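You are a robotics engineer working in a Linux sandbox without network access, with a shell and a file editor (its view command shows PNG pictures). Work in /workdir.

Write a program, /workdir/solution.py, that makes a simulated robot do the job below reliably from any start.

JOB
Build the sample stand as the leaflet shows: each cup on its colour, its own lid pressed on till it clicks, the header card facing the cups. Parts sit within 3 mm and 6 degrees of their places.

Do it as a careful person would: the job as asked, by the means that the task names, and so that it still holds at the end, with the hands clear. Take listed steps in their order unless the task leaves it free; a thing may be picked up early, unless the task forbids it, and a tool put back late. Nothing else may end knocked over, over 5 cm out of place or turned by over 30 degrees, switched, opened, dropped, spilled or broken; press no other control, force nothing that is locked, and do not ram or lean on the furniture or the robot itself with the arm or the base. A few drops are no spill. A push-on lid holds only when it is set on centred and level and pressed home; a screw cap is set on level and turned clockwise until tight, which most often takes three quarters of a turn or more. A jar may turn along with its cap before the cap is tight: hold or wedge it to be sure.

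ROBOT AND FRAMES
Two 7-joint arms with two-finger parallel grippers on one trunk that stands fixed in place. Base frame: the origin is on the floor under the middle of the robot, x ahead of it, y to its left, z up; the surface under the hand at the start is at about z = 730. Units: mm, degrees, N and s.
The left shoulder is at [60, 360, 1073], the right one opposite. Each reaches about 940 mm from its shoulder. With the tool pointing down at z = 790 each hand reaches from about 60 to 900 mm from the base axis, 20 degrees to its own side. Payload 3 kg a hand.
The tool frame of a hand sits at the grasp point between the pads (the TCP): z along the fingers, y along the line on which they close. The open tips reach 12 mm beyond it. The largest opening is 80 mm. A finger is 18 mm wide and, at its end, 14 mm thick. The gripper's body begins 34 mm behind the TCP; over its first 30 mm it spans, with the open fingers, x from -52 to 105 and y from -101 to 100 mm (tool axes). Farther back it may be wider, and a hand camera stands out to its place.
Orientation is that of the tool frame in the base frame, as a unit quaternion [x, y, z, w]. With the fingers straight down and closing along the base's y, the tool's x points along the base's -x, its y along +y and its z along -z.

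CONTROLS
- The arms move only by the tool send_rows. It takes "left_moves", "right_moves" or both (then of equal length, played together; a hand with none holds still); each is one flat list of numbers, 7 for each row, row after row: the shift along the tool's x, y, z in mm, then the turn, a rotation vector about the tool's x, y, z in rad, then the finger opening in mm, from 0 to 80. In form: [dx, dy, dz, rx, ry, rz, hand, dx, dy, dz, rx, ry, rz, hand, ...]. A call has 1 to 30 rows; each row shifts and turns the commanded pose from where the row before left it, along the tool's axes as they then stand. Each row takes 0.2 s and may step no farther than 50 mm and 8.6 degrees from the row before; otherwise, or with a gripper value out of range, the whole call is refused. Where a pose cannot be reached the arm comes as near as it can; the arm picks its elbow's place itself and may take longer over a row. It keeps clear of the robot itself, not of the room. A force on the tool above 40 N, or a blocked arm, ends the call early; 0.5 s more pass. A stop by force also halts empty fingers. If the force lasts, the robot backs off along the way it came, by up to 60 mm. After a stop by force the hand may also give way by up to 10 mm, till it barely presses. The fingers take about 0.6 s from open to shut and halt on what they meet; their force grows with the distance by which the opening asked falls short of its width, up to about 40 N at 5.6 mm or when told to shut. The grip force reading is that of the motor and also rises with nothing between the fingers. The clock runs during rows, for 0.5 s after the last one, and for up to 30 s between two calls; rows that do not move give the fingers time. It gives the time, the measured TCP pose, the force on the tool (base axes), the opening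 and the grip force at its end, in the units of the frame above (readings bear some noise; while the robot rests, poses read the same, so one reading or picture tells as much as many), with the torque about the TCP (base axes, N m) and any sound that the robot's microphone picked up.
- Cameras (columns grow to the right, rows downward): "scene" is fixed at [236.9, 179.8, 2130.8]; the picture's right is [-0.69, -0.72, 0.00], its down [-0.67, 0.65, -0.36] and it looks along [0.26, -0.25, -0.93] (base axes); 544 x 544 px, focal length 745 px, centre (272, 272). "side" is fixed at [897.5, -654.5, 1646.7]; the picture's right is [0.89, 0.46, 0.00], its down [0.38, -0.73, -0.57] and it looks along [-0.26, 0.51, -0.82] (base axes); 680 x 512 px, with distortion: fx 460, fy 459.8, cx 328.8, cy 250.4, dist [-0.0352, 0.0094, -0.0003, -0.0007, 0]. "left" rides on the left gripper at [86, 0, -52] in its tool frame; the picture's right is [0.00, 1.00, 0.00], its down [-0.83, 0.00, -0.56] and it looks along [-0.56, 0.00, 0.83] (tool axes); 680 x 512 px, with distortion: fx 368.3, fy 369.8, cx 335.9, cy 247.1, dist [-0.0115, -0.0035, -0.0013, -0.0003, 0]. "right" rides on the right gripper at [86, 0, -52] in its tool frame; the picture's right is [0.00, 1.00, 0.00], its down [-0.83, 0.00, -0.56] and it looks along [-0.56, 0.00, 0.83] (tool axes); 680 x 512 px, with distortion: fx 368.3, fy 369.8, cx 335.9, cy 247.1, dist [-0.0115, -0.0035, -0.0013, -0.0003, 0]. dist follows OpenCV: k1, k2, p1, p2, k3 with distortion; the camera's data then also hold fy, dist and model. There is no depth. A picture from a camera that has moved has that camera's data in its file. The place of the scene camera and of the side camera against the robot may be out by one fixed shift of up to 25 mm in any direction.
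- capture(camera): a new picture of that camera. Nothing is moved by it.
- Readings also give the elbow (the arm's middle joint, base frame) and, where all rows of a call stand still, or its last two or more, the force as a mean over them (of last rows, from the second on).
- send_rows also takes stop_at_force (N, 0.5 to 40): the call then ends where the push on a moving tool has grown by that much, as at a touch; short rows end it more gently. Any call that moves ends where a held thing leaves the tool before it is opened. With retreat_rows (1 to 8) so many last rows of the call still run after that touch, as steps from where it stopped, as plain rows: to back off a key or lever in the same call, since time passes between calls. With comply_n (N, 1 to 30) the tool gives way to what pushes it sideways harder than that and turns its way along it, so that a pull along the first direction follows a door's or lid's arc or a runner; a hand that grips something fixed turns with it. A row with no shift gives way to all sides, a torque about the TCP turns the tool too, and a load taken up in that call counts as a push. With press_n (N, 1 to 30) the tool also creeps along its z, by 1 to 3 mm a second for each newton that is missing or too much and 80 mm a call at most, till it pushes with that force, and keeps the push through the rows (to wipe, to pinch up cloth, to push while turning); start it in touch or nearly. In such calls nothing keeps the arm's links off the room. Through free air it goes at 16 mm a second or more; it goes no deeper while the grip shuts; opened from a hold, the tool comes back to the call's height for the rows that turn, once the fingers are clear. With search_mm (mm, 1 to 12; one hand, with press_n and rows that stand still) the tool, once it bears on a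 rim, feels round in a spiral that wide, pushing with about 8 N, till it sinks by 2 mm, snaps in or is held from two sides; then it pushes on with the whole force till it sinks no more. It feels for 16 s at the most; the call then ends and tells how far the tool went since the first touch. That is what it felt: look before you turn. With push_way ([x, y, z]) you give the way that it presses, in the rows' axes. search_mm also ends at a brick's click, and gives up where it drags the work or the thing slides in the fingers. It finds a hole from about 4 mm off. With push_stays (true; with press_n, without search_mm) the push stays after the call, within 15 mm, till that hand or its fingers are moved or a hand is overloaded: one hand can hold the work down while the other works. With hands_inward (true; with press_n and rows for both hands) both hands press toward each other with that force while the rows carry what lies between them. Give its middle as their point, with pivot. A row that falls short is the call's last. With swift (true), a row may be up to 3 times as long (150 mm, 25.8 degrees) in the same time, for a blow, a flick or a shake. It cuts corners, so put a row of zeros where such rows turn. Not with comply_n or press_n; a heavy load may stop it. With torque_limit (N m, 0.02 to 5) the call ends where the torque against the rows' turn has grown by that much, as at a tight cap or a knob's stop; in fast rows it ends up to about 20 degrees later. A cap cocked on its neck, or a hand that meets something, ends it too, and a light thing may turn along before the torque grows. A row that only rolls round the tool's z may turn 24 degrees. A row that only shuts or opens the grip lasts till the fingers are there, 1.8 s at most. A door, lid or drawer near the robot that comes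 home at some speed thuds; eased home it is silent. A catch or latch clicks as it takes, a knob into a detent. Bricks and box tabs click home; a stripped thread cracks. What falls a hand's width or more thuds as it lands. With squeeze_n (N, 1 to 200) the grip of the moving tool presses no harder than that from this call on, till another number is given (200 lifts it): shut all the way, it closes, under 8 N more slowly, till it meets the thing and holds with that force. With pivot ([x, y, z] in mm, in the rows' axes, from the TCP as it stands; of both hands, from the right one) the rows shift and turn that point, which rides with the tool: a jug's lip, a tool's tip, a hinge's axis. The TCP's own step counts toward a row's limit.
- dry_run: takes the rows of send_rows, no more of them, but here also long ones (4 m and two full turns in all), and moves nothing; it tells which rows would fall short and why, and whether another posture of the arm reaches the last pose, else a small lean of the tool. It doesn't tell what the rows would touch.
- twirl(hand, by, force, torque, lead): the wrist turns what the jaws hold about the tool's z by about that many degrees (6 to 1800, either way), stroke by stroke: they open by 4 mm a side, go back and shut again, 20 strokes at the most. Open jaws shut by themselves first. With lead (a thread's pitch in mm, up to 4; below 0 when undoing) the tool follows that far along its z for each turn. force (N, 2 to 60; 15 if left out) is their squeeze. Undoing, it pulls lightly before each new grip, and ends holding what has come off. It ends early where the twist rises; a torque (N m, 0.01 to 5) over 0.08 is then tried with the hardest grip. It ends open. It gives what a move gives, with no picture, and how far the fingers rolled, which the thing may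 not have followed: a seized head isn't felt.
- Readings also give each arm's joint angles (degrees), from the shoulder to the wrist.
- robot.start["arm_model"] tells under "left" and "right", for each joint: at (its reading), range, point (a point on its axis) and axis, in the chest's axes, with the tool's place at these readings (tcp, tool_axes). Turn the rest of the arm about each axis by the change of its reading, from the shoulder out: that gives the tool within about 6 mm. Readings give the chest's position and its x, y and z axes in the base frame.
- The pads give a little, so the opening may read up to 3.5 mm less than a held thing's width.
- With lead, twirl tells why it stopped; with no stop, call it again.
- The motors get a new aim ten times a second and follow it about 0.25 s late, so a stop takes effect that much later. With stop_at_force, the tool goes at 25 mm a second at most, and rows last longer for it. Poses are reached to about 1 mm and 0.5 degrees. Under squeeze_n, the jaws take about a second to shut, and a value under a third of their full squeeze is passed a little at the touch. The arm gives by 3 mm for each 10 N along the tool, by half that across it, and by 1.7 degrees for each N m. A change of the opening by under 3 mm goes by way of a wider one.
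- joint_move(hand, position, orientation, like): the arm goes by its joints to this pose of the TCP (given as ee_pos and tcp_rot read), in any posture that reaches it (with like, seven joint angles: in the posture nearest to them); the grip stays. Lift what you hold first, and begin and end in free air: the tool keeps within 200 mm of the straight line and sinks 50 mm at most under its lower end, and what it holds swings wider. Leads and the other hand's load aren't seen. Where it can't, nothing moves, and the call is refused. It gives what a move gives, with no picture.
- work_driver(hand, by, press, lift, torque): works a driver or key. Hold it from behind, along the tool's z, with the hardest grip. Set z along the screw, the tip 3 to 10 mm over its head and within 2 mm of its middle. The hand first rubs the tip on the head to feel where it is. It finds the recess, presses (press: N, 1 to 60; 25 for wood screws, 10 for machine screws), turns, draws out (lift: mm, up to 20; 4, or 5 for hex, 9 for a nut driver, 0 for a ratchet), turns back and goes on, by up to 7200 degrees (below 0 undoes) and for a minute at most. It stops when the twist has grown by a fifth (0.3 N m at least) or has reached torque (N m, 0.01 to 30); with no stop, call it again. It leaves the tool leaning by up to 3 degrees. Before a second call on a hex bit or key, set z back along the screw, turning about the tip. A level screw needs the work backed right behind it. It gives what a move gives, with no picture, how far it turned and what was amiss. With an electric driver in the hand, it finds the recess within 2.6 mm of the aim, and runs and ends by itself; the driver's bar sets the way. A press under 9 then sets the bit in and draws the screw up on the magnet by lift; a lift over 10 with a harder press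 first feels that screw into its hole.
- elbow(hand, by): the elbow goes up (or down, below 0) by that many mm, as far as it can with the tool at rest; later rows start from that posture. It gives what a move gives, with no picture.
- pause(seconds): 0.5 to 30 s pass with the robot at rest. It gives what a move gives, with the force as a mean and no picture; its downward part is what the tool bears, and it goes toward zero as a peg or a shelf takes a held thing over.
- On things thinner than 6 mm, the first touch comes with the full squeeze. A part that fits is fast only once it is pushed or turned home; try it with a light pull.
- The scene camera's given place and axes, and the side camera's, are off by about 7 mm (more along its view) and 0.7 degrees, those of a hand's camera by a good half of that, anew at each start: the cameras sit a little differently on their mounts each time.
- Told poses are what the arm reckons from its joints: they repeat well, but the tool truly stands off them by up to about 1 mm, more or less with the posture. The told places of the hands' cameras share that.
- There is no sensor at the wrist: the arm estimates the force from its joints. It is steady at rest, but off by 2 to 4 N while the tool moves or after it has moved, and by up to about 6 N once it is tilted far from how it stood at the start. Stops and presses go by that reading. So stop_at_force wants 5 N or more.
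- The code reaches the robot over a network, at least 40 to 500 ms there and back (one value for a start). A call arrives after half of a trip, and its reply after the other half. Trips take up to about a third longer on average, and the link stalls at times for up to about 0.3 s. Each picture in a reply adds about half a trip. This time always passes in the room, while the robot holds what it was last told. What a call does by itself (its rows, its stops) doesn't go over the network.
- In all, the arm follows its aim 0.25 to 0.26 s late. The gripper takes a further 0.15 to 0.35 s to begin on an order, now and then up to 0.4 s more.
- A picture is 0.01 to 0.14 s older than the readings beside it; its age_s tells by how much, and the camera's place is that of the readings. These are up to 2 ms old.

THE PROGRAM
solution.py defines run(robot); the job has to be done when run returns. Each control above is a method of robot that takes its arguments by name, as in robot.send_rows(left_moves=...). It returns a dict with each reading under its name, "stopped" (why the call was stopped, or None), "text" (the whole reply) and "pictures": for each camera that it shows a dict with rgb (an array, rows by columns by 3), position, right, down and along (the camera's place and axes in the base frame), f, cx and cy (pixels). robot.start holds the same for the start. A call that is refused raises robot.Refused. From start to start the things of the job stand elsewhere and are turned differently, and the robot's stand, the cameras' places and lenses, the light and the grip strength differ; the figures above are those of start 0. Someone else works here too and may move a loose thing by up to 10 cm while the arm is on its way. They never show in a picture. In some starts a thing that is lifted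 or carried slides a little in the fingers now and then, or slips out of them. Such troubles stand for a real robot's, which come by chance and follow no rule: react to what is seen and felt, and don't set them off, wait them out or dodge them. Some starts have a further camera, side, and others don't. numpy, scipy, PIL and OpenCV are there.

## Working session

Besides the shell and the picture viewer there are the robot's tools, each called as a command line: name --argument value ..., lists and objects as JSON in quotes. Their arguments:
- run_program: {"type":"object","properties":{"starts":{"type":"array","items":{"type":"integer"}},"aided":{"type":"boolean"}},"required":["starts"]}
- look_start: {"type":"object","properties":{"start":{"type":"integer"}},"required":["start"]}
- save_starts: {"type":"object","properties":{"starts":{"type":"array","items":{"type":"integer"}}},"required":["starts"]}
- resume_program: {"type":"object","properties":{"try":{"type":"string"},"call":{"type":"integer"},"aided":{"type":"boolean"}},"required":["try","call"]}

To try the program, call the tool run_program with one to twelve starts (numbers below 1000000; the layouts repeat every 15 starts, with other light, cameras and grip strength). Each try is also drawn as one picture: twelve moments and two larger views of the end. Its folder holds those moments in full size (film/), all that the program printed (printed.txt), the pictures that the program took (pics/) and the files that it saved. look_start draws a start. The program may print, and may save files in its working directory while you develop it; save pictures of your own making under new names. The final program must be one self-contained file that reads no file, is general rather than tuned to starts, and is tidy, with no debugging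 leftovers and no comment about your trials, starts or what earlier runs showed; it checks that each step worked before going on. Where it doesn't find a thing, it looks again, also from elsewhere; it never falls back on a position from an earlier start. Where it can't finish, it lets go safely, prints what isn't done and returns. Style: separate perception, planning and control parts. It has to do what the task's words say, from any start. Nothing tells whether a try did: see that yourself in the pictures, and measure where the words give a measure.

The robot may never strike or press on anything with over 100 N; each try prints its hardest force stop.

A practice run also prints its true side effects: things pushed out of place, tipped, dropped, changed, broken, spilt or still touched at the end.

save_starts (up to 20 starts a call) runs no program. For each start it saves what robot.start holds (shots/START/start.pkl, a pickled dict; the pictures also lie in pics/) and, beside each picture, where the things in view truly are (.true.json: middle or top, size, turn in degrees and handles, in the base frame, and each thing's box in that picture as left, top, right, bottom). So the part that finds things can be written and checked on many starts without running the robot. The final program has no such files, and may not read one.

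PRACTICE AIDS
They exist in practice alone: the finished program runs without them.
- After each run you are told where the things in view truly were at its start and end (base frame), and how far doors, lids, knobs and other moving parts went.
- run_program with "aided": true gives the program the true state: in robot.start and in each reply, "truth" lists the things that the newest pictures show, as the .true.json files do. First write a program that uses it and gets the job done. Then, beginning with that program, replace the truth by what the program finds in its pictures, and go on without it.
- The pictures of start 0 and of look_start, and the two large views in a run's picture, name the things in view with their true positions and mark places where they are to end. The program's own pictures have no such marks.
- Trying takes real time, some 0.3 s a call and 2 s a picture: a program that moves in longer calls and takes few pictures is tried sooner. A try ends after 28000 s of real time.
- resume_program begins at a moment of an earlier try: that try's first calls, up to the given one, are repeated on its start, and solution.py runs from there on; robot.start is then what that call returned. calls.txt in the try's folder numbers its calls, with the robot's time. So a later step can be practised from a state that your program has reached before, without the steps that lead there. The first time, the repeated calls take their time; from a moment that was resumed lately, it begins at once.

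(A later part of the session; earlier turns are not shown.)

```bash
cd /workdir; cat src/h_steps.py
```

```text
# ======================================================================================
# The job: the leaflet's steps
# ======================================================================================

class Assembly(Workbench):

    def __init__(self, robot):
        super().__init__(robot)
        self.centred = []

    def aim(self, picture, seat, receiver):
        """Measures the stand, and then the part that offers the seat, which has some play. Returns the seat's pose."""
        self.see_stand(picture)
        goal = self.base.pose @ seat
        if receiver is not None:
            fit = self.see(receiver, [picture], SIDE_PLAY if receiver.kind == 'upright' else PLAY)
            if fit.points > 25 and not fit.good(0.3):
                raise Trouble(f'the {receiver} is not where it was')
            if fit.good():
                goal = fit.pose @ inverse(receiver.pose) @ goal
        return goal

    def insert(self, seat, offset, set_in, receiver):
        """Sets the held part in its seat from an offset and lets go. Where it stops short, it tries a little aside."""
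        hold, self.hold.thing.tried_seat = self.hold, seat
        tolerance = 2.2 if hold.grip.run_up else 7.5 + hold.grip.sag / 2
        for probe in PROBES:
            goal = self.aim(self.carry(shift(*offset) @ self.base.pose @ seat), seat, receiver)
            set_in(goal @ shift(*probe))
            if hold.thing.seat is None:
                self.see_stand(self.see_hold())
            if hold.thing.seat is not None or misfit(hold.thing, hold.pose, self.base.pose @ seat) < tolerance:
                return self.let_go()
            self.back_out()
        raise Trouble(f'the {hold.thing} does not go into its place')

    def check_seated(self, thing, arm):
        """Looks whether a part has stayed in its seat; in doubt, also from another side."""
        self.focus, pictures = thing.middle, [arm.look()]
        self.see_stand(pictures[0])
        if not self.note_seated(thing, pictures):
            high = raised(arm.pose, 40)
            arm.move(high, high @ turn('z', np.copysign(60, roll(arm.side, high))))
            if not self.note_seated(thing, [*pictures, arm.look()]):
                raise Trouble(f'the {thing} has not stayed in its place')

    def mount(self, seat, offset, set_in, receiver):
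        hold = self.hold
        self.insert(seat, offset, set_in, receiver)
        self.check_seated(hold.thing, hold.arm)

    def plug(self, seat, depth, receiver, aside=0.0):
        offset = (depth + 15) * UP + aside * self.base.pose[:3, 1]
        self.mount(seat, offset, lambda goal: self.plug_in(goal, depth), receiver)

    @staticmethod
    def vacant(seats, things):
        return [seat for seat in seats if all(t.seat is None or gap(seat, t.seat)[0] > 50 for t in things)]

    def fit_upright(self, upright):
        seats = [flat(x, ROW_Y, MORTISE_FLOOR) for x in span(MORTISE_X)]
        self.plug(self.fetch(upright, self.vacant(seats, self.uprights)), BASE_TOP - MORTISE_FLOOR, self.base)

    def fit_shelf(self, shelf):
        first, second = sorted((apply(t.seat, [0, 0, SHOULDER]) for t in self.uprights), key=lambda point: point[0])
        x, y, _ = second - first
        seat = flat(*(first + second)[:2] / 2, MORTISE_FLOOR + SHOULDER, np.degrees(np.arctan2(y, x)))
        self.plug(self.fetch(shelf, [seat], self.uprights), UPRIGHT_HEIGHT - SHOULDER, None)

    def fit_peg(self, peg):
        seats = [t.seat @ shift(z=CROSS_HOLE_Z - PEG_SIDE / 2) for t in self.uprights]
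        seat = self.fetch(peg, self.vacant(seats, self.pegs), [self.shelf, *self.uprights])
        upright = min(self.uprights, key=lambda upright: gap(upright.seat, seat)[0])
        self.mount(seat, 8 * UP - PEG_RUN_UP * (self.base.pose @ seat)[:3, 1], self.push_peg, upright)

    def push_peg(self, goal):
        """Nothing stops a peg at its place, and the stand slides easily, so it goes by sight alone."""
        hold, way = self.hold, goal[:3, 1]
        self.line_up(goal, way, PEG_HALF + 11, (0, PEG_HALF, 0))
        for _ in range(4):
            hold.arm.feel((hold.lag(goal, way) + 0.3) * way)
            self.see_stand(self.see_hold())
            goal = self.base.pose @ hold.thing.tried_seat
            if not 1.2 < abs(hold.lag(goal, way)) < PEG_HALF:
                break

    def centre_peg(self, peg):
        """Looks at a peg from its side. If it is off the middle, the fingers shut lightly on its two ends."""
        self.centred.append(peg)
        picks = [pick for side in SIDES
                 for pick in self.planner.picks(peg, side, grip_by_ends(), [self.shelf, *self.uprights])]
        if not picks:
            return
        pick = min(picks, key=lambda pick: pick.cost)
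        arm, grip = self.arms[pick.side], inverse(peg.pose) @ pick.tool
        arm.opening = pick.opening
        self.travel(arm, pick.tool, 45)
        for _ in range(2):
            picture = arm.look()
            self.see_stand(picture)
            goal = self.base.pose @ peg.tried_seat
            fit = self.see(peg, [picture], SEATED, goal)
            if fit.good() and abs((inverse(goal) @ fit.pose)[1, 3]) < 1:
                return
            arm.settle(raised(goal @ grip, 10), 6 * UP)
            arm.feel(UP * (goal @ grip - arm.pose)[2, 3], 7)
            arm.shut(8)
            arm.open(pick.opening)
            arm.slide(45 * UP)
            peg.pose, peg.seat = goal, peg.tried_seat
        self.check_seated(peg, arm)

    def place_cup(self, cup):
        seat = flat(*apply(self.shelf.seat, [DOT_X[cup.colour], 0, 0])[:2], BASE_TOP)
        self.mount(self.fetch(cup, [seat], [self.shelf]), (SHELF_TOP - BASE_TOP + 15) * UP, self.lower_cup, self.shelf)

    def lower_cup(self, goal):
        """The fingertips stay above the shelf, so the lowest cup settles the last bit by itself."""
        hold = self.hold
        self.line_up(goal, -UP, SHELF_TOP - BASE_TOP, tolerance=0.6)
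        room = apply(hold.arm.pose, finger_points(hold.grip.width))[:, 2].min() - self.level - SHELF_TOP - 1
        hold.arm.feel(min(room, hold.lag(goal, -UP) + hold.grip.sag / 2) * -UP)

    def fit_lid(self, lid):
        cup = self.cups[COLOURS.index(lid.colour)]
        seat = self.fetch(lid, [raised(cup.seat, CUP_HEIGHT[lid.colour] - LID_OVERLAP)], [cup])
        arm = self.hold.arm
        self.insert(seat, (LID_OVERLAP + 20) * UP, self.set_lid, cup)
        if lid.seat is None:
            self.press_home(lid, arm)
        self.check_seated(lid, arm)

    def set_lid(self, goal):
        self.line_up(goal, -UP, LID_OVERLAP)
        self.snap_on(self.hold.thing, self.hold.arm, [14])

    def snap_on(self, lid, arm, forces):
        """Comes down on a lid's seat and presses ever harder. The lid counts as mounted once it is heard to snap."""
        snaps = self.link.snaps
        arm.feel(-10 * UP, 5, step=2)
        for force in forces:
            if self.link.snaps == snaps:
                arm.press(-UP, force, 1.0)
        if self.link.snaps > snaps:
            lid.seat = lid.tried_seat

    def press_home(self, lid, arm):
        """Presses with shut fingers on a lid that lies loose on its cup; from its rim they would slide off."""
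        picture = arm.look()
        self.see_stand(picture)
        goal, fit = self.base.pose @ lid.tried_seat, self.see(lid, [picture], SEATED)
        if not fit.good(0.45) or misfit(lid, fit.pose, raised(goal, 2)) > 3.5:
            raise Trouble(f'the {lid} lies askew on its cup')
        arm.shut(20)
        arm.slide(apply(goal, [0, 0, LID_HEIGHT + FINGER_TIP + 7]) - arm.pose[:3, 3], step=10)
        self.snap_on(lid, arm, [20, 25, 30])
        arm.slide(50 * UP)
        arm.open(80)
        if lid.seat is None:
            raise Trouble(f'the {lid} does not snap on')

    def fit_card(self, card):
        if self.dragged and card.pose is not None and card.way_out is None:
            if plans := self.planner.drags(card, self.holder, [(self.card_home, 0)]):
                self.drag(self.choose(plans))
                self.dragged = False
        seat = self.fetch(card, [shift(0, SLOT_Y, SLOT_FLOOR)], [self.holder])
        self.plug(seat, BASE_TOP - SLOT_FLOOR, self.base, 8.0)

    def steps(self):
        order = ((self.fit_upright, self.uprights), (self.fit_shelf, [self.shelf]), (self.fit_peg, self.pegs),
                 (self.centre_peg, self.pegs), (self.place_cup, self.cups), (self.fit_lid, self.lids),
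                 (self.fit_card, [self.card]))
        return [(step, thing) for step, things in order for thing in things]

    def pending(self):
        return [(step, thing) for step, thing in self.steps()
                if thing.seat is None or (step == self.centre_peg and thing not in self.centred)]

    def build(self):
        """Does the steps in their order. After any trouble it takes stock anew."""
        troubles, in_order = Counter(), False
        while pending := self.pending():
            step, thing = pending[0]
            try:
                if in_order:
                    step(thing)
                else:
                    self.take_stock()
                in_order = True
            except Trouble as trouble:
                print(f'Trouble: {trouble}.')
                in_order = False
                troubles[thing] += 1
                if troubles[thing] > 5:
                    break


def run(robot):
    job = Assembly(robot)
    for action in (job.build, job.free_hands):
        try:
            action()
        except Exception as error:
            print(f'Stopped: {error!r}.')
    missing = [str(thing) for thing in job.parts if thing.seat is None and thing is not job.base]
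    print(f'Not in place: {", ".join(missing)}.' if missing else 'The stand is built.')
```

```bash
cd /workdir; cat src/f_control.py; ls runs | tail -30; cat dev/brief.sh; cat dev/pm.py
```

```text
# ======================================================================================
# Control: one arm's moves, grip and camera
# ======================================================================================

class Trouble(Exception):
    """A step went wrong in a way that another try may mend."""


class Slip(Trouble):
    """The robot felt a held thing leave the fingers."""


class Link:
    """The robot, its newest readings, and a count of the snaps and clicks that it has heard."""

    def __init__(self, robot):
        self.robot, self.readings, self.snaps = robot, robot.start, 0

    def call(self, control, **arguments):
        try:
            reply = getattr(self.robot, control)(**arguments)
        except self.robot.Refused as refusal:
            raise Trouble(f'the robot refuses: {refusal}') from refusal
        if 'left_ee_pos' in reply:
            self.readings = reply
        self.snaps += bool(re.search('heard:.*(snap|click)', reply['text']))
        return reply


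def rows_through(start, poses, step, angle=8.0):
    """Row steps (mm and rad, along the tool's axes) that lead in straight lines through the poses."""
    rows = []
    for goal in poses:
        change = untwist(inverse(start) @ goal)
        count = int(max(np.linalg.norm(change[:3]) / step, np.linalg.norm(change[3:]) / angle)) + 1
        for index in range(count):
            turned = twist([0, 0, 0, *(change[3:] * index / count)])
            rows.append([*(change[:3] / count @ turned[:3, :3]), *np.radians(change[3:] / count)])
        start = goal
    return rows


class Arm:
    def __init__(self, link, side):
        self.link, self.side = link, side
        self.camera = Camera()
        self.opening = 80.0
        self.exact = None
        self.first_posture = list(self.read('joint angles'))

    def read(self, name):
        return self.link.readings[f'{self.side}_{name}']

    @property
    def pose(self):
        """The tool's pose; a picture taken since the last move tells its turn more finely than the readings."""
        if self.exact is not None:
            return self.exact
        pose = shift(*self.read('ee_pos'))
        pose[:3, :3] = Rotation.from_quat(self.read('tcp_rot')).as_matrix()
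        return pose

    @property
    def width(self):
        return self.read('width')

    @property
    def force(self):
        return np.array(self.read('ft_force'))

    @property
    def roll(self):
        return SIDES[self.side] * (self.read('joint angles')[-1] - ROLL_MIDDLE)

    @property
    def twisted(self):
        """Whether upper arm or forearm have wound themselves far round, toward the ends of their joints."""
        return np.abs(self.read('joint angles')[:5:2]).max() > 105

    def route(self, goal, height):
        return route(self.side, self.pose, goal, height, self.roll)

    def moves(self, rows):
        return {f'{self.side}_moves': [float(value) for row in rows for value in (*row, self.opening)]}

    def send(self, rows, **options):
        """Plays the rows. Returns the last reply."""
        self.exact = None
        for first in range(0, len(rows), 30):
            reply = self.link.call('send_rows', **self.moves(rows[first:first + 30]), **options)
            if reply['stopped']:
                break
        return reply

    def play(self, rows, **options):
        """Plays rows that nothing should stop."""
        stopped = self.send(rows, **options)['stopped']
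        if stopped:
            raise (Slip if 'left the tool' in stopped else Trouble)(f'the {self.side} arm was {stopped}')

    def still(self, count=1, **options):
        return self.send([[0.0] * 6] * count, **options)

    def reaches(self, poses):
        rows = rows_through(self.pose, poses[::-1 - len(poses) // 24][::-1], 400, 70)
        return 'every row is in reach' in self.link.call('dry_run', **self.moves(rows[:30]))['text']

    def move(self, *poses, step=45.0):
        """Moves through free air."""
        self.play(rows_through(self.pose, poses, step))
        distance, angle = gap(self.pose, poses[-1])
        if distance > 8 or angle > 4:
            raise Trouble(f'the {self.side} arm falls short of its goal')

    def swing(self, goal):
        """Goes by the joints to a pose, in a posture like the first one. Returns whether it could."""
        try:
            self.link.call('joint_move', hand=self.side, position=goal[:3, 3].tolist(), like=self.first_posture,
                           orientation=Rotation.from_matrix(goal[:3, :3]).as_quat().tolist())
        except Trouble:
            return False
        self.exact = None
        return True

    def shift_rows(self, shifts, step):
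        return rows_through(self.pose, [shift(*total) @ self.pose for total in np.cumsum(shifts, axis=0)], step)

    def slide(self, *shifts, step=20.0, **options):
        """Shifts the tool along the base's axes and leaves its turn alone."""
        self.play(self.shift_rows(shifts, step), **options)

    def feel(self, way, force=6.0, step=3.0):
        """Moves slowly by a shift or till it touches, and eases a push. Returns how far short it stopped."""
        goal, before, along = self.pose[:3, 3] + way, self.force, way / np.linalg.norm(way)
        self.send(self.shift_rows([way], step), stop_at_force=force)
        short = (goal - self.pose[:3, 3]) @ along
        if (before - self.force) @ along > 6:
            self.slide(-1.5 * along)
        return short

    def press(self, way, force, seconds=0.6, **options):
        """Pushes in a direction with a force."""
        self.still(round(seconds / 0.2), press_n=force, push_way=(way @ self.pose[:3, :3]).tolist(), **options)

    def settle(self, goal, back, point=(0, 0, 0), tolerance=0.35, tries=5):
        """Brings a point that rides with the tool (in its axes) to its place at the goal. The arm moves in
        small jumps, so it backs off and comes again till it is near enough."""
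        way = back / np.linalg.norm(back)
        self.move(goal, step=10.0)
        if gap(goal, self.pose)[1] > 0.55:
            self.move(shift(*back) @ goal, goal, step=10.0)
        for _ in range(tries):
            error = apply(goal, point) - apply(self.pose, point)
            if np.linalg.norm(error - (error @ way) * way) < tolerance and abs(error @ way) < 1.2:
                break
            self.slide(back + 0.75 * error, -back)

    def shut(self, force, opening=0.0):
        """Shuts the fingers with a force, but no farther than to an opening, and lets them come to rest."""
        self.opening = opening
        self.still(2 if force > 8 else 1, squeeze_n=force)
        for _ in range(6):
            before = self.width
            self.link.call('pause', seconds=0.8)
            if abs(before - self.width) < 0.4:
                break

    def open(self, opening):
        self.opening = float(min(opening, 80))
        self.still(2)

    def look(self):
        data = self.link.call('capture', camera=self.side)['pictures'][self.side]
        picture = Picture(data, self.camera, self.pose, self.width)
        self.exact = picture.tool
        return picture
041_start24
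042_start13
042_start18
043_start13
043_start17
043_start18
043_start21
043_start24
043_start8
044_start0
044_start14
044_start7
044_start8
045_start45
045_start46
045_start47
045_start48
045_start49
045_start50
045_start51
045_start52
045_start53
045_start54
045_start55
045_start56
046_start49
047_start49
048_start45
048_start49
049_start48
python3 /workdir/dev/caps.py $1 $2 $3 | cut -c1-75 | awk '{gsub(/[\[\]]/," "); if ($4=="tcp") { if ($7<900) printf "%s %s %s %s %s %s; ", $1,$2,$3,$5,$6,$7; else printf "."} }'; echo
import sys,cv2,glob,numpy as np
run=sys.argv[1]; ims=[]
for n in sys.argv[2:]:
    f=glob.glob(f'/workdir/runs/{run}/pics/{int(n):03d}_*.png')[0]; im=cv2.imread(f); cv2.putText(im,n,(5,25),0,.8,(0,255,255),2); ims.append(im)
c=2 if len(ims)<5 else 3
while len(ims)%c: ims.append(np.zeros_like(ims[0]))
m=np.vstack([np.hstack(ims[i:i+c]) for i in range(0,len(ims),c)])
if c==3: m=cv2.resize(m,None,fx=.75,fy=.75,interpolation=cv2.INTER_AREA)
cv2.imwrite('/tmp/v.png',m)
```

```bash
cd /workdir; cat src/e_plan.py | sed -n 1,260p
```

```text
# ======================================================================================
# Planning: grips, reach, clearance and routes
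# ======================================================================================

SIDES = {'left': 1, 'right': -1}
DOWN = turn('y', 180)
ARM_LENGTH, WRIST_BEHIND, WRIST_OFFSET = 719.0, 207.0, 88.0
ROLL_MIDDLE, ROLL_RANGE = -45.0, 166.0
FINGER_TIP, FINGER_HALF, FULL_SQUEEZE = 12.0, 9.0, 200
PEG_RUN_UP = PEG_HALF + 26
CLEARANCES = {'upright': 25, 'shelf': 15, 'peg': 15, 'cup': 20, 'lid': 15, 'card': 35}
ARM_CLEARANCE = 50.0


def shoulder(side):
    return np.array([60.0, 360.0 * SIDES[side], 1073.0])


def wrist(side, tool):
    """Where the wrist joint is for one or many poses of the tool, and the way from the tool's axis to it."""
    axis = tool[..., :3, 2]
    behind = tool[..., :3, 3] - WRIST_BEHIND * axis
    way = shoulder(side) - behind
    way -= (way * axis).sum(-1, keepdims=True) * axis
    return behind + WRIST_OFFSET * way, way


def reach_margin(side, tool):
    return ARM_LENGTH - np.linalg.norm(wrist(side, tool)[0] - shoulder(side), axis=-1)


def roll(side, tool):
    """The last joint's turn from the middle of its range, counted about the vertical."""
    way = wrist(side, tool)[1]
    x, y = ((way * tool[..., :3, axis]).sum(-1) for axis in (0, 1))
    return wrap(np.degrees(np.arctan2(y, x)) - SIDES[side] * ROLL_MIDDLE)


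def arm_points(side, tool):
    """Points on the wrist and the near end of the forearm, which bulges toward the robot's middle.
    Near the end of the last joint's range, they swing round the tool's axis, one way or the other."""
    (joint, way), swing = wrist(side, tool), np.clip(abs(roll(side, tool)) - 140, 0, 25)
    forearm = (shoulder(side) + [0, 0, 150] - joint) / 730
    centres = []
    for angle in {swing, -swing}:
        swung = apply(twist([0, 0, 0, *angle * tool[:3, 2]]), way)
        centres += [joint + WRIST_OFFSET * (swung - way) + SIDES[side] * bulge * np.cross(swung, tool[:3, 2])
                    for bulge in (0, 72)]
    return np.vstack([centre + 60 * BALL + length * forearm for centre in centres for length in (0, 90)])


def heading(side, tool, near):
    """The tool's yaw, unwrapped the way the wrist has to turn if its roll is near a given one."""
    x, y, _ = tool[:3, 3] - shoulder(side)
    return np.degrees(np.arctan2(y, x)) + near + wrap(roll(side, tool) - near)


def lean_and_yaw(tool):
    """The smallest turn (a rotation vector) from straight down to the tool's axis, and the yaw that remains."""
    axis = np.cross(tool[:3, 2], [0, 0, 1])
    lean = axis / max(np.linalg.norm(axis), 1e-9) * (180 - tilt_of(tool))
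    return lean, yaw_of(twist([0, 0, 0, *-lean]) @ tool @ DOWN)


class Course:
    """The way between two poses of a tool, with the wrist turning the way in which it is free. Its steps
    are place, lean and yaw; with steady, the lean is that of the load, which then does not tip on the way."""

    def __init__(self, side, start, goal, start_roll=None, steady=False):
        start_roll = roll(side, start) if start_roll is None else start_roll
        winding = heading(side, goal, roll(side, goal)) - heading(side, start, start_roll)
        self.side, self.ends = side, np.array([start, goal])
        self.slant = twist([0, 0, 0, *lean_and_yaw(goal)[0] @ goal[:3, :3] * steady])
        (first_lean, first_yaw), (last_lean, last_yaw) = map(lean_and_yaw, self.ends @ inverse(self.slant))
        self.first = np.array([*start[:3, 3], *first_lean, first_yaw])
        self.last = np.array([*goal[:3, 3], *last_lean, first_yaw + winding + wrap(last_yaw - first_yaw - winding)])

    def pose(self, step):
        return twist(step[:6]) @ turn('z', step[6]) @ DOWN @ self.slant

    def strain(self, tools):
        """How much nearer than the ends these poses come to the limits of the arm."""
        stretch = min(20, *reach_margin(self.side, self.ends)) - reach_margin(self.side, tools)
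        winding = np.abs(roll(self.side, tools)) - max(135, *np.abs(roll(self.side, self.ends)))
        return np.maximum(stretch, 0) + np.maximum(winding, 0)


def route(side, start, goal, height, start_roll=None):
    """Poses up to a height, straight across and down."""
    course = Course(side, at_least(start, height), at_least(goal, height), start_roll)
    count = int(np.linalg.norm((course.last - course.first) * [1, 1, 1, 3, 3, 3, 3]) / 120) + 2
    return [course.pose(step) for step in np.linspace(course.first, course.last, count)] + [goal]


def cheapest_path(tolls, start, goal):
    """The cells of a grid along which the sum of the tolls is least."""
    index = np.arange(tolls.size).reshape(tolls.shape)
    ring_of = np.pad(index, 1, constant_values=-1)
    links = []
    for step in itertools.product((0, 1), (-1, 0, 1), (-1, 0, 1)):
        beside = np.roll(ring_of, np.negative(step), (0, 1, 2))[1:-1, 1:-1, 1:-1]
        links.append((index[beside >= 0], beside[beside >= 0], np.full(np.sum(beside >= 0), np.linalg.norm(step))))
    here, there, lengths = map(np.concatenate, zip(*links))
    graph = sparse.csr_matrix((lengths * (tolls.flat[here] + tolls.flat[there]), (here, there)), (tolls.size,) * 2)
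    before = sparse.csgraph.dijkstra(graph, indices=index[start], return_predecessors=True)[1]
    path = [index[goal]]
    while before[path[-1]] >= 0:
        path.append(before[path[-1]])
    return np.transpose(np.unravel_index(path[::-1], tolls.shape))


class Relief:
    """The height of what stands on each small square of the table, a little widened."""

    STEP = 16.0

    def __init__(self, things, surroundings):
        self.origin = surroundings.origin
        self.heights = ndimage.grey_dilation(surroundings.relief(known(things)), size=5).astype(np.float32)

    def lowest(self, side, tool, places, points, clearances):
        """For each place, the least height of a tool so turned at which its points have their clearances,
        and the arm its own."""
        arm = arm_points(side, tool)[::3] - tool[:3, 3]
        offsets, stride = np.r_[points @ tool[:3, :3].T, arm], [self.heights.shape[1], 1]
        clearances = np.r_[clearances, np.full(len(arm), ARM_CLEARANCE)]
        cells, steps = ((xy / RELIEF_CELL).round().astype(int) @ stride
                        for xy in (places - self.origin[:2], offsets[:, :2]))
        needed = self.heights.take(cells[:, None] + steps, mode='clip') + np.float32(clearances - offsets[:, 2])
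        return self.origin[2] + needed.max(1)

    def low_route(self, course, points, clearances):
        """Poses between the ends of a course, low over bare table where there is a way, else over the things."""
        xs, ys = np.arange(336, 930, self.STEP), np.arange(-544, 550, self.STEP)
        places = lattice(xs, ys, [0])[:, :2]
        steps = np.linspace(course.first, course.last, int(np.linalg.norm((course.last - course.first)[3:]) / 15) + 2)
        tolls = np.zeros((len(steps), len(xs), len(ys)))
        for step, layer in zip(steps, tolls):
            tools = np.tile(course.pose(step), (len(places), 1, 1))
            tools[:, :2, 3], tools[:, 2, 3] = places, self.lowest(course.side, tools[0], places, points, clearances)
            layer.flat = 1 + (tools[:, 2, 3] - tools[:, 2, 3].min()) / 6 + 2 * course.strain(tools)
        start, goal = ((index, np.abs(xs - steps[index, 0]).argmin(), np.abs(ys - steps[index, 1]).argmin())
                       for index in (0, len(steps) - 1))
        cells = cheapest_path(tolls + ndimage.gaussian_filter(tolls, (0, 1, 1)), start, goal)
        path = steps[cells[:, 0]]
        path[1:-1, :2] = places[0] + self.STEP * cells[1:-1, 1:]
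        path[1:-1] = (path[:-2] + path[1:-1] + path[2:]) / 3
        poses = [course.pose(step) for step in path]
        needed = np.array([self.lowest(course.side, pose, pose[None, :2, 3], points, clearances)[0] for pose in poses])
        apart = np.abs(np.subtract.outer(*[np.arange(len(poses))] * 2))
        heights = (needed - 1.5 * self.STEP * np.maximum(apart - 1, 0)).max(1)
        return [shift(z=height - pose[2, 3]) @ pose for pose, height in zip(poses, heights)]


def sledge_path(start, goal):
    """Poses by which the card drags its holder along: it can only turn it, and push it at right angles."""
    x, y, _ = (goal - start)[:3, 3]
    length, first = np.hypot(x, y), yaw_of(start)
    square = first + wrap(np.degrees(np.arctan2(y, x)) + 90 - first, 180)
    last = square + wrap(yaw_of(goal) - square)
    keys = np.array([[0, first], [0, square], [1, square], [1, last]])
    path = []
    for before, after in zip(keys, keys[1:]):
        count = int(np.max(np.abs(after - before) * [length / 15, 1 / 8])) + 1
        for share, yaw in np.linspace(before, after, count + 1)[1:]:
            path.append(flat(*(start[:3, 3] + share * np.array([x, y, 0])), yaw))
    return path


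def surface(xs, ys, zs, step):
    """Points on the surface of a box."""
    points = lattice(*(np.linspace(lo, hi, int(np.ceil(abs(hi - lo) / step)) + 1) for lo, hi in (xs, ys, zs)))
    return points[((points == points.min(0)) | (points == points.max(0))).any(1)]


HAND_BOXES = (((span(24), span(101), (-46, -34)), 12), ((span(31), span(101), (-100, -56)), 15),
              (((-52, -25), span(17), (-80, -40)), 14), (((68, 105), span(14), (-75, -35)), 14),
              ((span(50), span(101), (-145, -115)), 30))
HAND_POINTS = np.vstack([*(surface(*box, step) for box, step in HAND_BOXES), lattice((42, 55), [0], (-58, -72)),
                         *(ring(52, z, 16) for z in range(-250, -99, 25))])
SLEDGE_POINTS = np.vstack([surface(span(80), span(2.5), (0, 30), 10), surface(span(40), span(25), (-2, 15), 10)])
BALL = np.vstack([ring(np.cos(a), np.sin(a), 12) for a in np.radians([-75, -45, -15, 15])])


def finger_points(opening):
    tip = surface(span(FINGER_HALF), (0, 14), (-5, FINGER_TIP), 4.7)
    shank = [surface(span(10), (y - 10, y), (z, z), 5) for y, z in ((17, -10), (20, -15), (23.5, -20), (27, -26))]
    finger = np.vstack([tip, *shank]) + [0, opening / 2, 0]
    return np.r_[finger, finger * [1, -1, 1]]


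@dataclass
class Grip:
    """The tool's pose in a part's frame, the part's width there, and the squeeze. A rough grip serves only to bring
    the part nearer. With a run-up, the part goes into its place along its y from so far away. The fingers stop at
    the closed opening, and the part sinks between them by the sag as it is lifted. It may come to sit off by the
    drift along the tool's x."""
    tool: np.ndarray
    width: float
    squeeze: float
    cost: float = 0.0
    rough: bool = False
    run_up: float = 0.0
    closed: float = 0.0
    sag: float = 0.0
    drift: int = 0


def both_ways(*values):
    return [0] + [sign * value for value in values for sign in (1, -1)]


def tip_depth(lean):
    """How far the fingertips reach below the tool's centre when it leans about the closing axis."""
    return FINGER_TIP * np.cos(np.radians(lean)) + FINGER_HALF * abs(np.sin(np.radians(lean)))


def from_above(x, y, floor, yaw, lean=0.0):
    """A tool pose over a point with the fingertips down to a floor."""
    return flat(x, y, floor + tip_depth(lean), yaw) @ DOWN @ turn('y', lean)


def upright_grips(_):
    found = []
    for yaw, height, width, cost in ((90, 43, 17.6, 0), (0, 44, 21.7, 1.5)):
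        found += [Grip(flat(0, 0, height, yaw) @ DOWN @ turn('y', lean), width, 30, cost + abs(lean) / 6)
                  for lean in both_ways(10, 20)]
        found += [Grip(flat(0, 0, 38, yaw) @ DOWN @ turn('y', lean) @ shift(z=-11), width, 30, cost + abs(lean) / 6,
                       rough=True) for lean in both_ways(30, 38, 45, 52, 70, 90)]
    return found


def shelf_grips(_):
    return [Grip(from_above(x, 0, 2.1, yaw + half), width, FULL_SQUEEZE, cost)
            for x, yaw, width, cost in ((-4, 0, 57.8, 0), (21.7, 90, 25.5, 6)) for half in (0, 180)]


def peg_grips(_):
    found = [Grip(from_above(0, -23, 2.1, -90), PEG_SIDE, 20, run_up=PEG_RUN_UP, drift=8)]
    for lean in both_ways(10, 20, 28, 34, 39, 44):
        found += [Grip(from_above(0, y, 2.1, 90, lean), PEG_SIDE, 20, abs(lean) / 8 + abs(y) / 15, True, drift=14)
                  for y in both_ways(12, 23)]
        found.append(grip_by_ends(lean))
    return found


def grip_by_ends(lean=0):
    return Grip(from_above(0, 0, 2.1, 0, lean), 2 * PEG_HALF, 20, abs(lean) / 8 + 3, True)


def cup_grips(cup):
    """A cup's wall bears no squeeze, so the fingers stop just short of it, and the cup hangs in them.
    Fingers that lean can only pinch its rim, very lightly."""
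    height, width = CUP_HEIGHT[cup.colour], 2 * CUP_RADIUS[cup.colour]
    pinches = [Grip(flat(0, 0, height - 4 + min(abs(lean) / 8, 5)) @ DOWN @ turn('y', lean), width, 1,
                    2 + abs(lean) / 5, True) for lean in both_ways(9, 18, 28, 38, 47, 55, 68, 83, 98)]
    return [Grip(flat(0, 0, height - 14) @ DOWN, width, FULL_SQUEEZE, closed=width - 3.6, sag=4.5), *pinches]
```

```bash
cd /workdir; sed -n 260,570p src/e_plan.py
```

```text
    return [Grip(flat(0, 0, height - 14) @ DOWN, width, FULL_SQUEEZE, closed=width - 3.6, sag=4.5), *pinches]


def lid_grips(lid):
    width = 2 * LID_RADIUS[lid.colour]
    return [Grip(from_above(0, 0, floor, 0, lean), width, 20, cost + abs(lean) / 5, rough=bool(lean or cost))
            for floor, cost in ((1.7, 0), (2.8, 5)) for lean in both_ways(8, 15, 24, 33, 42)]


def card_grips(card):
    found = [Grip(flat(x, 0, CARD_HEIGHT - depth, yaw) @ DOWN @ turn('y', lean), 5.0, 30,
                  cost + abs(x) / 30 + abs(lean) / 8)
             for depth, cost in ((21, 0), (10, 4)) for x in both_ways(44, 65)
             for yaw in (0, 180) for lean in both_ways(15, 30)]
    return [grip for grip in found if fits_hand(card, grip.tool)]


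def second_card_grip(first):
    """A grip with the hand the same way round as in the first, and the card's end well in view of its camera."""
    yaw = 0 if first.tool[0, 0] < 0 else 180
    return Grip(turn('z', yaw) @ shift(-30, 0, CARD_HEIGHT - 21) @ DOWN, first.width, first.squeeze, drift=16)


def grips(thing):
    """The ways to hold a part, the easiest first, leaving out those that its symmetries give."""
    ways = {'upright': upright_grips, 'shelf': shelf_grips, 'peg': peg_grips, 'cup': cup_grips, 'lid': lid_grips,
            'card': card_grips}
    return sorted(ways[thing.kind](thing), key=lambda grip: grip.cost)


def fits_hand(thing, tool):
    """Whether the hand's body keeps off the part that it holds."""
    points = apply(inverse(tool), thing.shape.points)
    return all(Convex.box(*box).distance(points).min() > 4 for box, _ in HAND_BOXES)


def symmetries(thing):
    return [turn('z', yaw) for yaw in range(0, 360, thing.shape.period or 15)]


@dataclass
class Pick:
    """How a hand takes a part: it comes down to a pose, and shuts there or at a second one."""
    side: str
    grip: Grip
    tool: np.ndarray
    opening: float
    cost: float
    second: np.ndarray = None


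@dataclass
class Plan:
    """A pick, the poses through which the part then goes, and the parts that have to make way first."""
    thing: Thing
    pick: Pick
    path: list
    cost: float
    obstacles: list = ()

    @property
    def target(self):
        return self.path[-1]


class Planner:
    """Chooses arm, grip and wrist turn so that a part can be taken and set down without touching anything."""

    def __init__(self, things, surroundings, level, failures):
        self.things, self.surroundings, self.level, self.failures = things, surroundings, level, failures

    def room(self, points, ignore=()):
        """How far the points are from the parts and the surroundings."""
        least = self.surroundings.distance(points).min()
        for thing in self.things:
            if thing.pose is not None and thing not in ignore:
                near = points[np.linalg.norm(points - thing.middle, axis=1) < thing.radius + 25]
                if len(near):
                    least = min(least, thing.shape.distance(apply(inverse(thing.pose), near)).min())
        return min(least, 25.0)

    def clearance(self, side, tool, opening, thing, ignore=()):
        """The least room round the hand while it comes straight down to a pose at which it holds the thing."""
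        rise = lattice([0], [0], (0, 14, 28, 45, 70))[:, None]
        body = np.vstack([apply(tool, HAND_POINTS), arm_points(side, tool)])
        fingers = apply(tool, finger_points(opening))
        return min(self.room((fingers + rise).reshape(-1, 3), [thing, *ignore]),
                   self.room((body + rise[::2]).reshape(-1, 3), [thing, *ignore]) - 4,
                   body[:, 2].min() - self.level - 4)

    def cost(self, side, tool, opening, thing, ignore=()):
        """How awkward a pose is; infinite where it can't be taken. With the tool leaning far, the elbow's
        swing widens the wrist's range."""
        margin, spare = reach_margin(side, tool), ROLL_RANGE - abs(roll(side, tool))
        if margin < (0 if spare > -6 else 10) or (spare < 10 and tilt_of(tool) > 155):
            return np.inf
        room = self.clearance(side, tool, opening, thing, ignore)
        if room < 1.0:
            return np.inf
        return (max(0, 35 - margin) ** 2 / 300 + max(0, 42 - spare) ** 2 / 250 + max(0, 16 - room) ** 2 / 30
                + max(0, -SIDES[side] * tool[1, 3]) / 200)

    def upright_enough(self, tool):
        """Whether the fingers stand side by side, and above the table."""
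        return abs(tool[2, 1]) < 0.17 and tool[2, 3] - tip_depth(180 - tilt_of(tool)) > self.level

    def placing_cost(self, side, pose, grip, thing, ignore):
        if not self.upright_enough(pose @ grip.tool) and tilt_of(pose) > 20:
            return np.inf
        return max(self.cost(side, pose @ shift(y=-back) @ grip.tool, grip.width + 8, thing, ignore)
                   for back in {0, grip.run_up / 2, grip.run_up})

    def picks(self, thing, side, grip, ignore=()):
        """The ways to take the part with this grip. Fingers that come askew turn a peg or an upright
        straight as they shut."""
        skews = [0]
        if thing.kind in ('peg', 'upright') and grip.width < 20:
            skews = both_ways(9, 16) if grip.run_up else both_ways(9, 18, 27, 36)
        elif thing.kind == 'peg':
            skews = both_ways(5, 10)
        found = []
        for symmetry in [] if grip.sag and tilt_of(thing.pose) > 8 else symmetries(thing):
            tool, ways = thing.pose @ symmetry @ grip.tool, []
            if not self.upright_enough(tool) or self.room(apply(tool, finger_points(grip.width)), [thing, *ignore]) < 0:
                continue
            for skew, (play, extra) in itertools.product(skews, ((14, 0), (6, 2))):
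                cost = grip.cost + abs(skew) / 6 + extra
                if cost < min((way.cost for way in ways), default=np.inf):
                    angle, centre = np.radians(abs(skew)), shift(*tool[:3, 3])
                    opening = min(80, grip.width / np.cos(angle) + 2 * FINGER_HALF * np.tan(angle) + play)
                    askew = centre @ turn('z', skew) @ inverse(centre) @ tool
                    ways.append(Pick(side, grip, askew, opening, cost + self.cost(side, askew, opening, thing, ignore)))
            if thing.kind == 'card':
                ways += self.tipping_picks(thing, side, grip)
            for way in ways:
                way.cost += 6 * sum(max(gap(way.tool, tool)) < 8 for tool in self.failures)
            found.append(min(ways, key=lambda way: way.cost))
        return [way for way in found if np.isfinite(way.cost)]

    def tipping_picks(self, card, side, grip):
        """A hand that leans outward reaches farther; it then tips card and holder toward itself."""
        toward = np.sign(apply(inverse(card.pose), shoulder(side))[1])
        edge, top = shift(0, toward * HOLDER_HALF, -CARD_SEAT), shift(*grip.tool[:3, 3])
        found = []
        for angle in range(3, 22, 3):
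            tool = card.pose @ top @ turn('x', -toward * 1.5 * angle) @ inverse(top) @ grip.tool
            second = card.pose @ edge @ turn('x', -toward * angle) @ inverse(edge) @ grip.tool
            opening = 17 + 0.6 * angle
            cost = max(self.cost(side, pose, opening, card) for pose in (tool, second))
            found.append(Pick(side, grip, tool, opening, grip.cost + 1 + angle / 3 + cost, second))
        return found

    def plans(self, thing, targets, ignore=(), rough=False):
        """The plans that bring a part to one of the (pose, cost) targets, the cheapest first."""
        found = []
        for grip in grips(thing):
            if (grip.rough and not rough) or grip.cost > min((plan.cost for plan in found), default=np.inf) + 1:
                continue
            for side in SIDES:
                picks = self.picks(thing, side, grip)
                places = self.placings(side, grip, thing, targets, ignore) if picks else []
                pairs = [Plan(thing, pick, [pose], pick.cost + cost
                              + abs(roll(side, pick.tool) - roll(side, pose @ grip.tool)) / 300)
                         for pick in picks for cost, pose in places]
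                found += sorted(pairs, key=lambda plan: plan.cost)[:3]
        return sorted(found, key=lambda plan: plan.cost)

    def viewpoints(self, point, sides):
        """Hands and their poses from which the cameras see a point from four sides, near by."""
        views = []
        for side, yaw in itertools.product(sides, range(0, 360, 15)):
            tool = flat(*point[:2], self.level + 165, yaw) @ shift(-25) @ DOWN
            if np.isfinite(cost := self.cost(side, tool, 80, None)):
                views.append((cost, yaw, side, tool))
        chosen = []
        for view in sorted(views, key=lambda view: view[0]):
            if all(abs(wrap(view[1] - other[1])) > 70 for other in chosen):
                chosen.append(view)
        return sorted(((side, tool) for _, _, side, tool in chosen), key=lambda view: (view[0], roll(*view)))

    def placings(self, side, grip, thing, targets, ignore=()):
        """The (cost, pose) pairs of those (pose, cost) targets at which a hand can let go of a part."""
        places = [(extra + self.placing_cost(side, pose, grip, thing, ignore), pose) for pose, extra in targets]
        return sorted((place for place in places if np.isfinite(place[0])), key=lambda place: place[0])

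    def carrying_route(self, side, start, start_roll, goal, thing, held):
        """Poses by which a hand brings its load to a goal, keeping it low, so that it can't fall far."""
        corners = thing.shape.corners()
        load = apply(held, surface(*zip(corners.min(0), corners.max(0)), 12) if thing.shape.period else corners)
        points = np.vstack([load, finger_points(30), HAND_POINTS])
        clearances = np.where(np.arange(len(points)) < len(load), CLEARANCES[thing.kind], 12.0)
        course = Course(side, start, goal, start_roll, steady=True)
        return Relief(self.things, self.surroundings).low_route(course, points, clearances)

    def free_spots(self, thing):
        """Places on the table with room round the part that both arms reach, the roomiest first."""
        spots = lattice(range(380, 740, 24), range(-288, 289, 24), [self.level + 8])
        room = self.surroundings.distance(spots)
        for other in self.things:
            if other is not thing and other.pose is not None:
                height = other.middle[2] - self.level
                abreast = apply(inverse(other.pose), spots + [0, 0, height - 8])
                room = np.minimum(room, other.shape.distance(abreast) - height / 2)
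        margins = np.array([min(reach_margin(side, shift(*spot) @ DOWN) for side in SIDES) for spot in spots])
        merit = np.minimum(room, thing.radius + 55) + np.minimum(margins, 40)
        order = [i for i in np.argsort(-merit) if room[i] > thing.radius + 8 and margins[i] > 5]
        kept = []
        for spot in spots[order]:
            if all(np.linalg.norm(spot - other) > 60 for other in kept):
                kept.append(spot)
        return [shift(x, y, self.level) for x, y, _ in kept]

    def standing_spot(self, side, ways, card, near):
        """A pose near another at which the card can stand on the bare table in each of some grips, if there is any."""
        spots = [flat(*near[:2, 3] + step[:2], self.level, yaw_of(near) + step[2])
                 for step in lattice(*[range(-240, 241, 40)] * 2, (0, 45, -45, 90, -90))]
        for spot in sorted(spots, key=lambda spot: sum(gap(spot, near))):
            if self.room(apply(spot, SLEDGE_POINTS + 8 * UP)) > 20:
                if all(self.placing_cost(side, spot, grip, card, ()) < 1 for grip in ways):
                    return spot
        return None

    def best_picks(self, thing, ignore=()):
        """The few easiest ways to take a part at all."""
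        found = []
        for grip in grips(thing):
            if grip.cost < min((pick.cost for pick in found), default=np.inf) + 1:
                found += [pick for side in SIDES for pick in self.picks(thing, side, grip, ignore)]
        return sorted(found, key=lambda pick: pick.cost)[:4]

    def stopovers(self, thing, stance, yaws, onward):
        """Plans that set the part down on a free spot, in a stance and so turned that there are onward plans."""
        here = thing.pose
        for spot in self.free_spots(thing)[:6] if self.best_picks(thing) else ():
            stops = []
            for yaw in yaws:
                thing.pose = spot @ turn('z', yaw) @ stance
                if plans := onward(spot):
                    stops += [(thing.pose @ symmetry, plans[0].cost) for symmetry in symmetries(thing)]
            thing.pose = here
            if stops and (found := self.plans(thing, stops, rough=True)):
                return found
        return []

    def relays(self, thing, targets, ignore=()):
        """Plans that stand the part where a second plan can take it to its target."""
        return self.stopovers(thing, np.eye(4), range(0, thing.shape.period or 1, 45),
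                              lambda _: self.plans(thing, targets, ignore))

    def turnings(self, thing):
        """Plans that lay a fallen part down again, so turned that a hand can stand it up."""
        if tilt_of(thing.pose) < 60:
            return []
        stance = shift(*-thing.middle[:2], -apply(thing.pose, thing.shape.corners())[:, 2].min()) @ thing.pose
        return self.stopovers(thing, stance, range(0, 360, 45), lambda spot: self.plans(
            thing, [(spot @ symmetry, 0) for symmetry in symmetries(thing)], rough=True))

    def asides(self, thing, path):
        """Plans that set a part down away from a path."""
        spots = [spot for spot in self.free_spots(thing) if min(gap(spot, pose)[0] for pose in path) > 130]
        targets = [(spot @ symmetry, 0) for spot in spots[:3] for symmetry in symmetries(thing)]
        return self.plans(thing, targets, rough=True)

    def unblockings(self, thing, targets, ignore, loose):
        """Plans that set aside a loose part which keeps the hands from this one or from its targets."""
        places = [thing.pose, *(pose for pose, _ in targets[:4])]
        for other in sorted(loose, key=lambda other: min(gap(other.pose, pose)[0] for pose in places))[:4]:
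            here, other.pose = other.pose, None
            helps = self.plans(thing, targets, ignore) or self.relays(thing, targets, ignore)
            other.pose = here
            if helps and (found := self.asides(other, places)):
                return found
        return []

    def drags(self, card, holder, goals):
        """Plans that drag the card in its holder to one of the (pose, cost) goals."""
        lids = [t for t in self.things if t.kind == 'lid' and t.pose is not None and t.seat is None]
        least = min(8, self.room(apply(card.pose, SLEDGE_POINTS), [card, holder, *lids]) - 1)
        courses = []
        for goal, cost in goals:
            path = sledge_path(card.pose, goal)
            swept = np.vstack([apply(pose, SLEDGE_POINTS) for pose in path])
            if self.room(swept, [card, holder, *lids]) > least:
                obstacles = [lid for lid in lids if lid.shape.distance(apply(inverse(lid.pose), swept)).min() < 10]
                courses.append((cost + len(path) / 6 + 3 * len(obstacles), path, obstacles))
        picks = [pick for grip in grips(card) if grip.cost < 3 for side in SIDES
                 for pick in self.picks(card, side, grip) if pick.second is None]
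        found = []
        for cost, path, obstacles in sorted(courses, key=lambda course: course[0]):
            for pick in picks:
                worst = max(self.cost(pick.side, pose @ pick.grip.tool, pick.opening, card) for pose in path[::-3])
                if np.isfinite(worst):
                    found.append(Plan(card, pick, path, cost + pick.cost + worst, obstacles))
            if len(found) > 8:
                break
        return sorted(found, key=lambda plan: plan.cost)

    def clearings(self, thing, card, holder):
        """Plans that drag the card out of the way to a part."""
        picks = self.best_picks(thing, [card, holder])
        here, goals = card.pose, []
        for distance, bearing, yaw in itertools.product(range(50, 251, 40), range(0, 360, 30), range(-90, 91, 30)):
            goal = here @ turn('z', bearing) @ shift(distance) @ turn('z', yaw - bearing)
            if picks and goal[0, 3] < here[0, 3] + 20:
                card.pose = goal
                goals.append((goal, min(self.cost(p.side, p.tool, p.opening, thing, [holder]) for p in picks)))
        card.pose = here
        return self.drags(card, holder, [(goal, cost) for goal, cost in goals if np.isfinite(cost)])
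```

```bash
cd /workdir; cat runs/045_start47/printed.txt; python3 dev/pm.py 045_start47 322 323 324 325 326 327; grep -n "" runs/045_start47/calls.txt | sed -n 1,3p | cut -c1-300; cat dev/caps.py
```

```text
Trouble: the blue cup has not stayed in its place.
Trouble: the blue cup is not to be seen.
Trouble: the black cup is not where it was.
The stand is built.
1:1 1.1 s send_rows
2:2 1.3 s dry_run
3:3 4.2 s send_rows
import glob,re,os,sys,json
import numpy as np
run,t0,t1=sys.argv[1],float(sys.argv[2]),float(sys.argv[3])
calls=[l.split() for l in open(f'/workdir/runs/{run}/calls.txt')]
pics=sorted((int(os.path.basename(p).split('_')[0]),p) for p in glob.glob(f'/workdir/runs/{run}/pics/*.json'))
pics=[p for p in pics if p[0]>0]; k=0; out=''
for c in calls:
    inn=t0<float(c[1])<t1
    if c[3]=='capture':
        if inn:
            d=json.load(open(pics[k][1])); R=np.array([d['right'],d['down'],d['along']]).T
            M=np.array([[0,1,0],[-.83,0,-.56],[-.56,0,.83]]).T; T=R@M.T; p=np.array(d['position'])-T@[86,0,-52]
            out+=f"\n{c[0]} {c[1]} {os.path.basename(pics[k][1])[:-5]} tcp {p.round()} z {T[:,2].round(2)} x {T[:,0].round(2)} | "
        k+=1
    elif inn: out+=f"{c[0]}:{c[3][0]}@{float(c[1]):.0f} "
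print(out)Traceback (most recent call last):
  File "/workdir/dev/pm.py", line 4, in <module>
    f=glob.glob(f'/workdir/runs/{run}/pics/{int(n):03d}_*.png')[0]; im=cv2.imread(f); cv2.putText(im,n,(5,25),0,.8,(0,255,255),2); ims.append(im)
      ~~~~~~~~~~~~~~~~~~~~~~~~~~~~~~~~~~~~~~~~~~~~~~~~~~~~~~~~~^^^
IndexError: list index out of range
```

View /tmp/v.png

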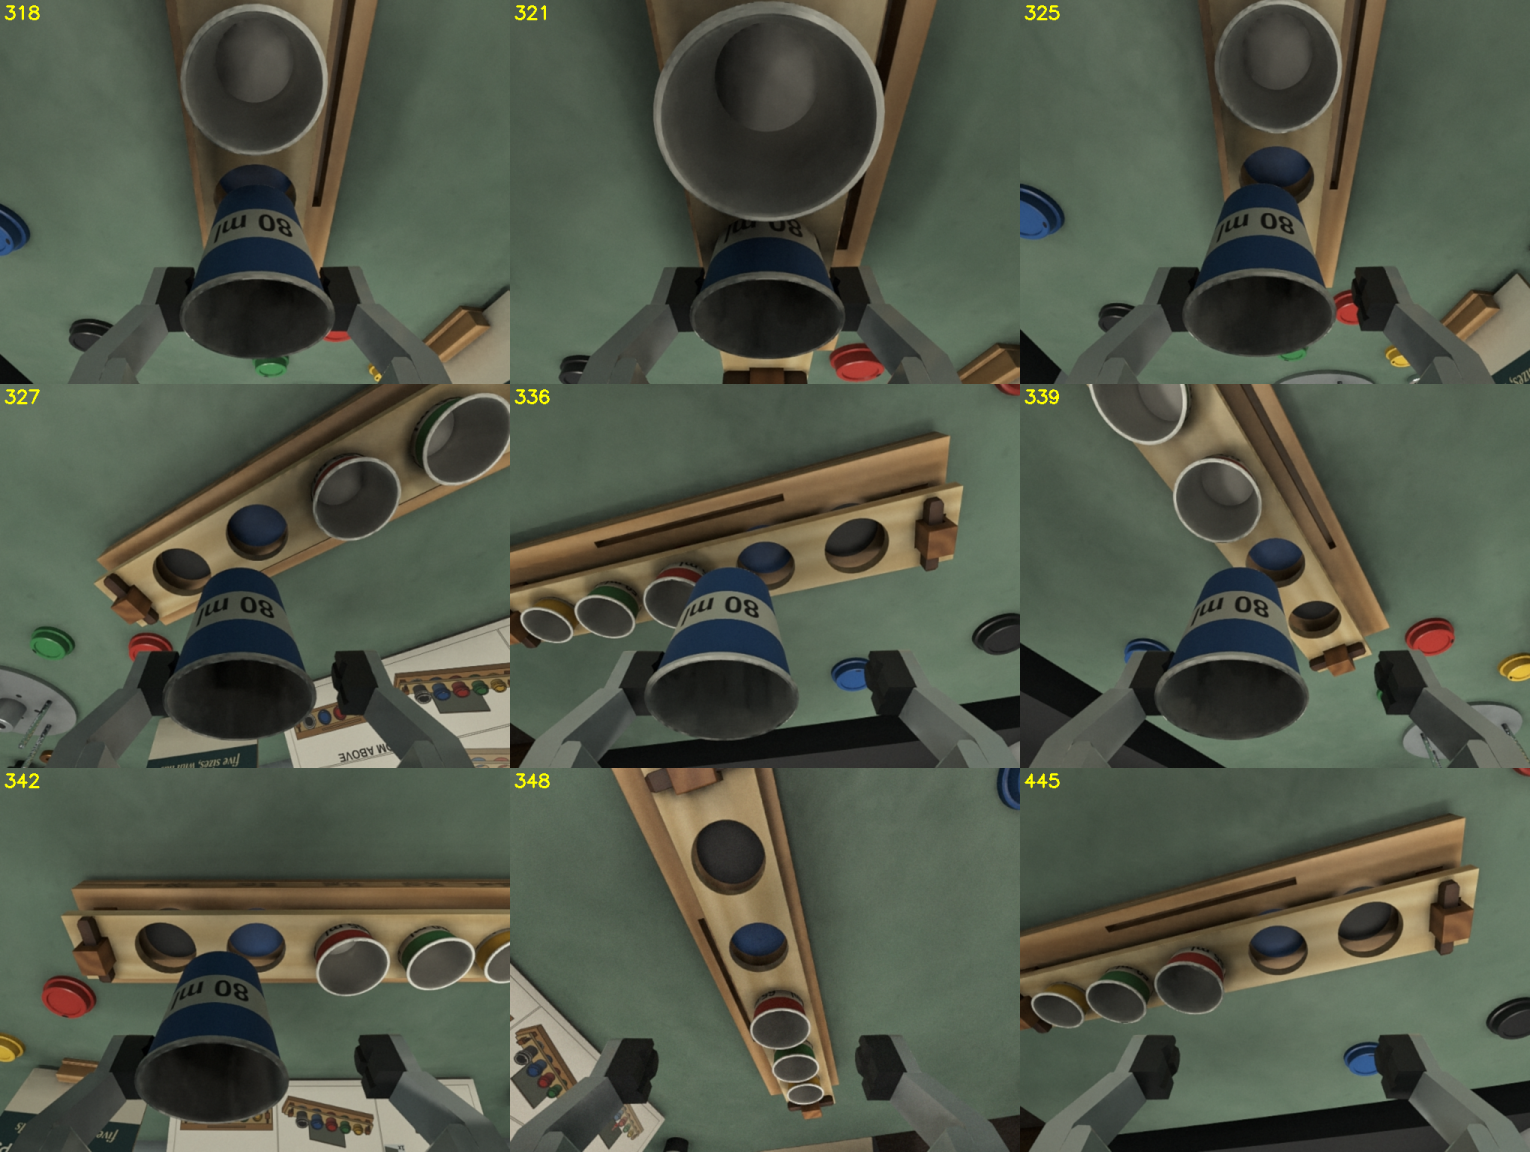

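```bash
cd /workdir; python3 dev/caps.py 045_start47 0 9999 | grep -E " (318|321|325)_" | cut -c1-250; sed -n 1,60p src/b_parts.py | grep -nE "CUP|SHELF|BASE_TOP"
```

```text
283 463.3 318_left tcp [583.  10. 840.] z [-0.01 -0.01 -1.  ] x [ 0.    1.   -0.01] | 284:s@466 285:s@469 
286 469.1 321_left tcp [581.   9. 801.] z [-0.01 -0.01 -1.  ] x [ 0.    1.   -0.01] | 287:s@474 288:s@475 289:s@476 
290 476.1 325_left tcp [582.  10. 859.] z [-0.01 -0.01 -1.  ] x [ 0.    1.   -0.01] | 291:s@480 
10:CUP_HEIGHT = dict(zip(COLOURS, (42.0, 47.0, 50.0, 56.0, 64.0)))
11:CUP_RADIUS = dict(zip(COLOURS, (20.4, 22.7, 25.0, 26.4, 28.0)))
12:CUP_FOOT = dict(zip(COLOURS, (15.0, 16.85, 18.7, 19.5, 20.1)))
15:BASE_TOP, ROW_Y, MORTISE_X, MORTISE_FLOOR = 21.9, -6.95, 175.95, 10.2
18:SHELF_THICKNESS = 8.8
19:SHELF_TOP = MORTISE_FLOOR + SHOULDER + SHELF_THICKNESS
33:    shape.outline(span(197.85), span(46.85), (BASE_TOP,))
35:        shape.circle(DOT_X[colour], ROW_Y, BASE_TOP, DOT_RADIUS[colour])
36:        shape.paint(colour, ring(DOT_RADIUS[colour] - 5, BASE_TOP, 8, DOT_X[colour], ROW_Y))
38:            shape.mark(colour, (DOT_X[colour], ROW_Y, BASE_TOP), np.pi * DOT_RADIUS[colour] ** 2)
39:    shape.paint('wood', lattice(range(-180, 181, 30), (-39, 25, 42), [BASE_TOP]))
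42:        shape.outline(xs, ys, (BASE_TOP,))
43:    shape.solid(Convex.box(span(197.85), span(46.85), (0, BASE_TOP)),
44:                *(Convex.box(xs, ys, (floor, BASE_TOP + 3)) for xs, ys, floor in pockets))
50:    faces, through = (0, SHELF_THICKNESS), (-3, SHELF_THICKNESS + 3)
60:        shape.mark('shaded mat', (DOT_X[colour], 0, SHELF_THICKNESS / 2), 0.9 * np.pi * HOLE_RADIUS[colour] ** 2)
```

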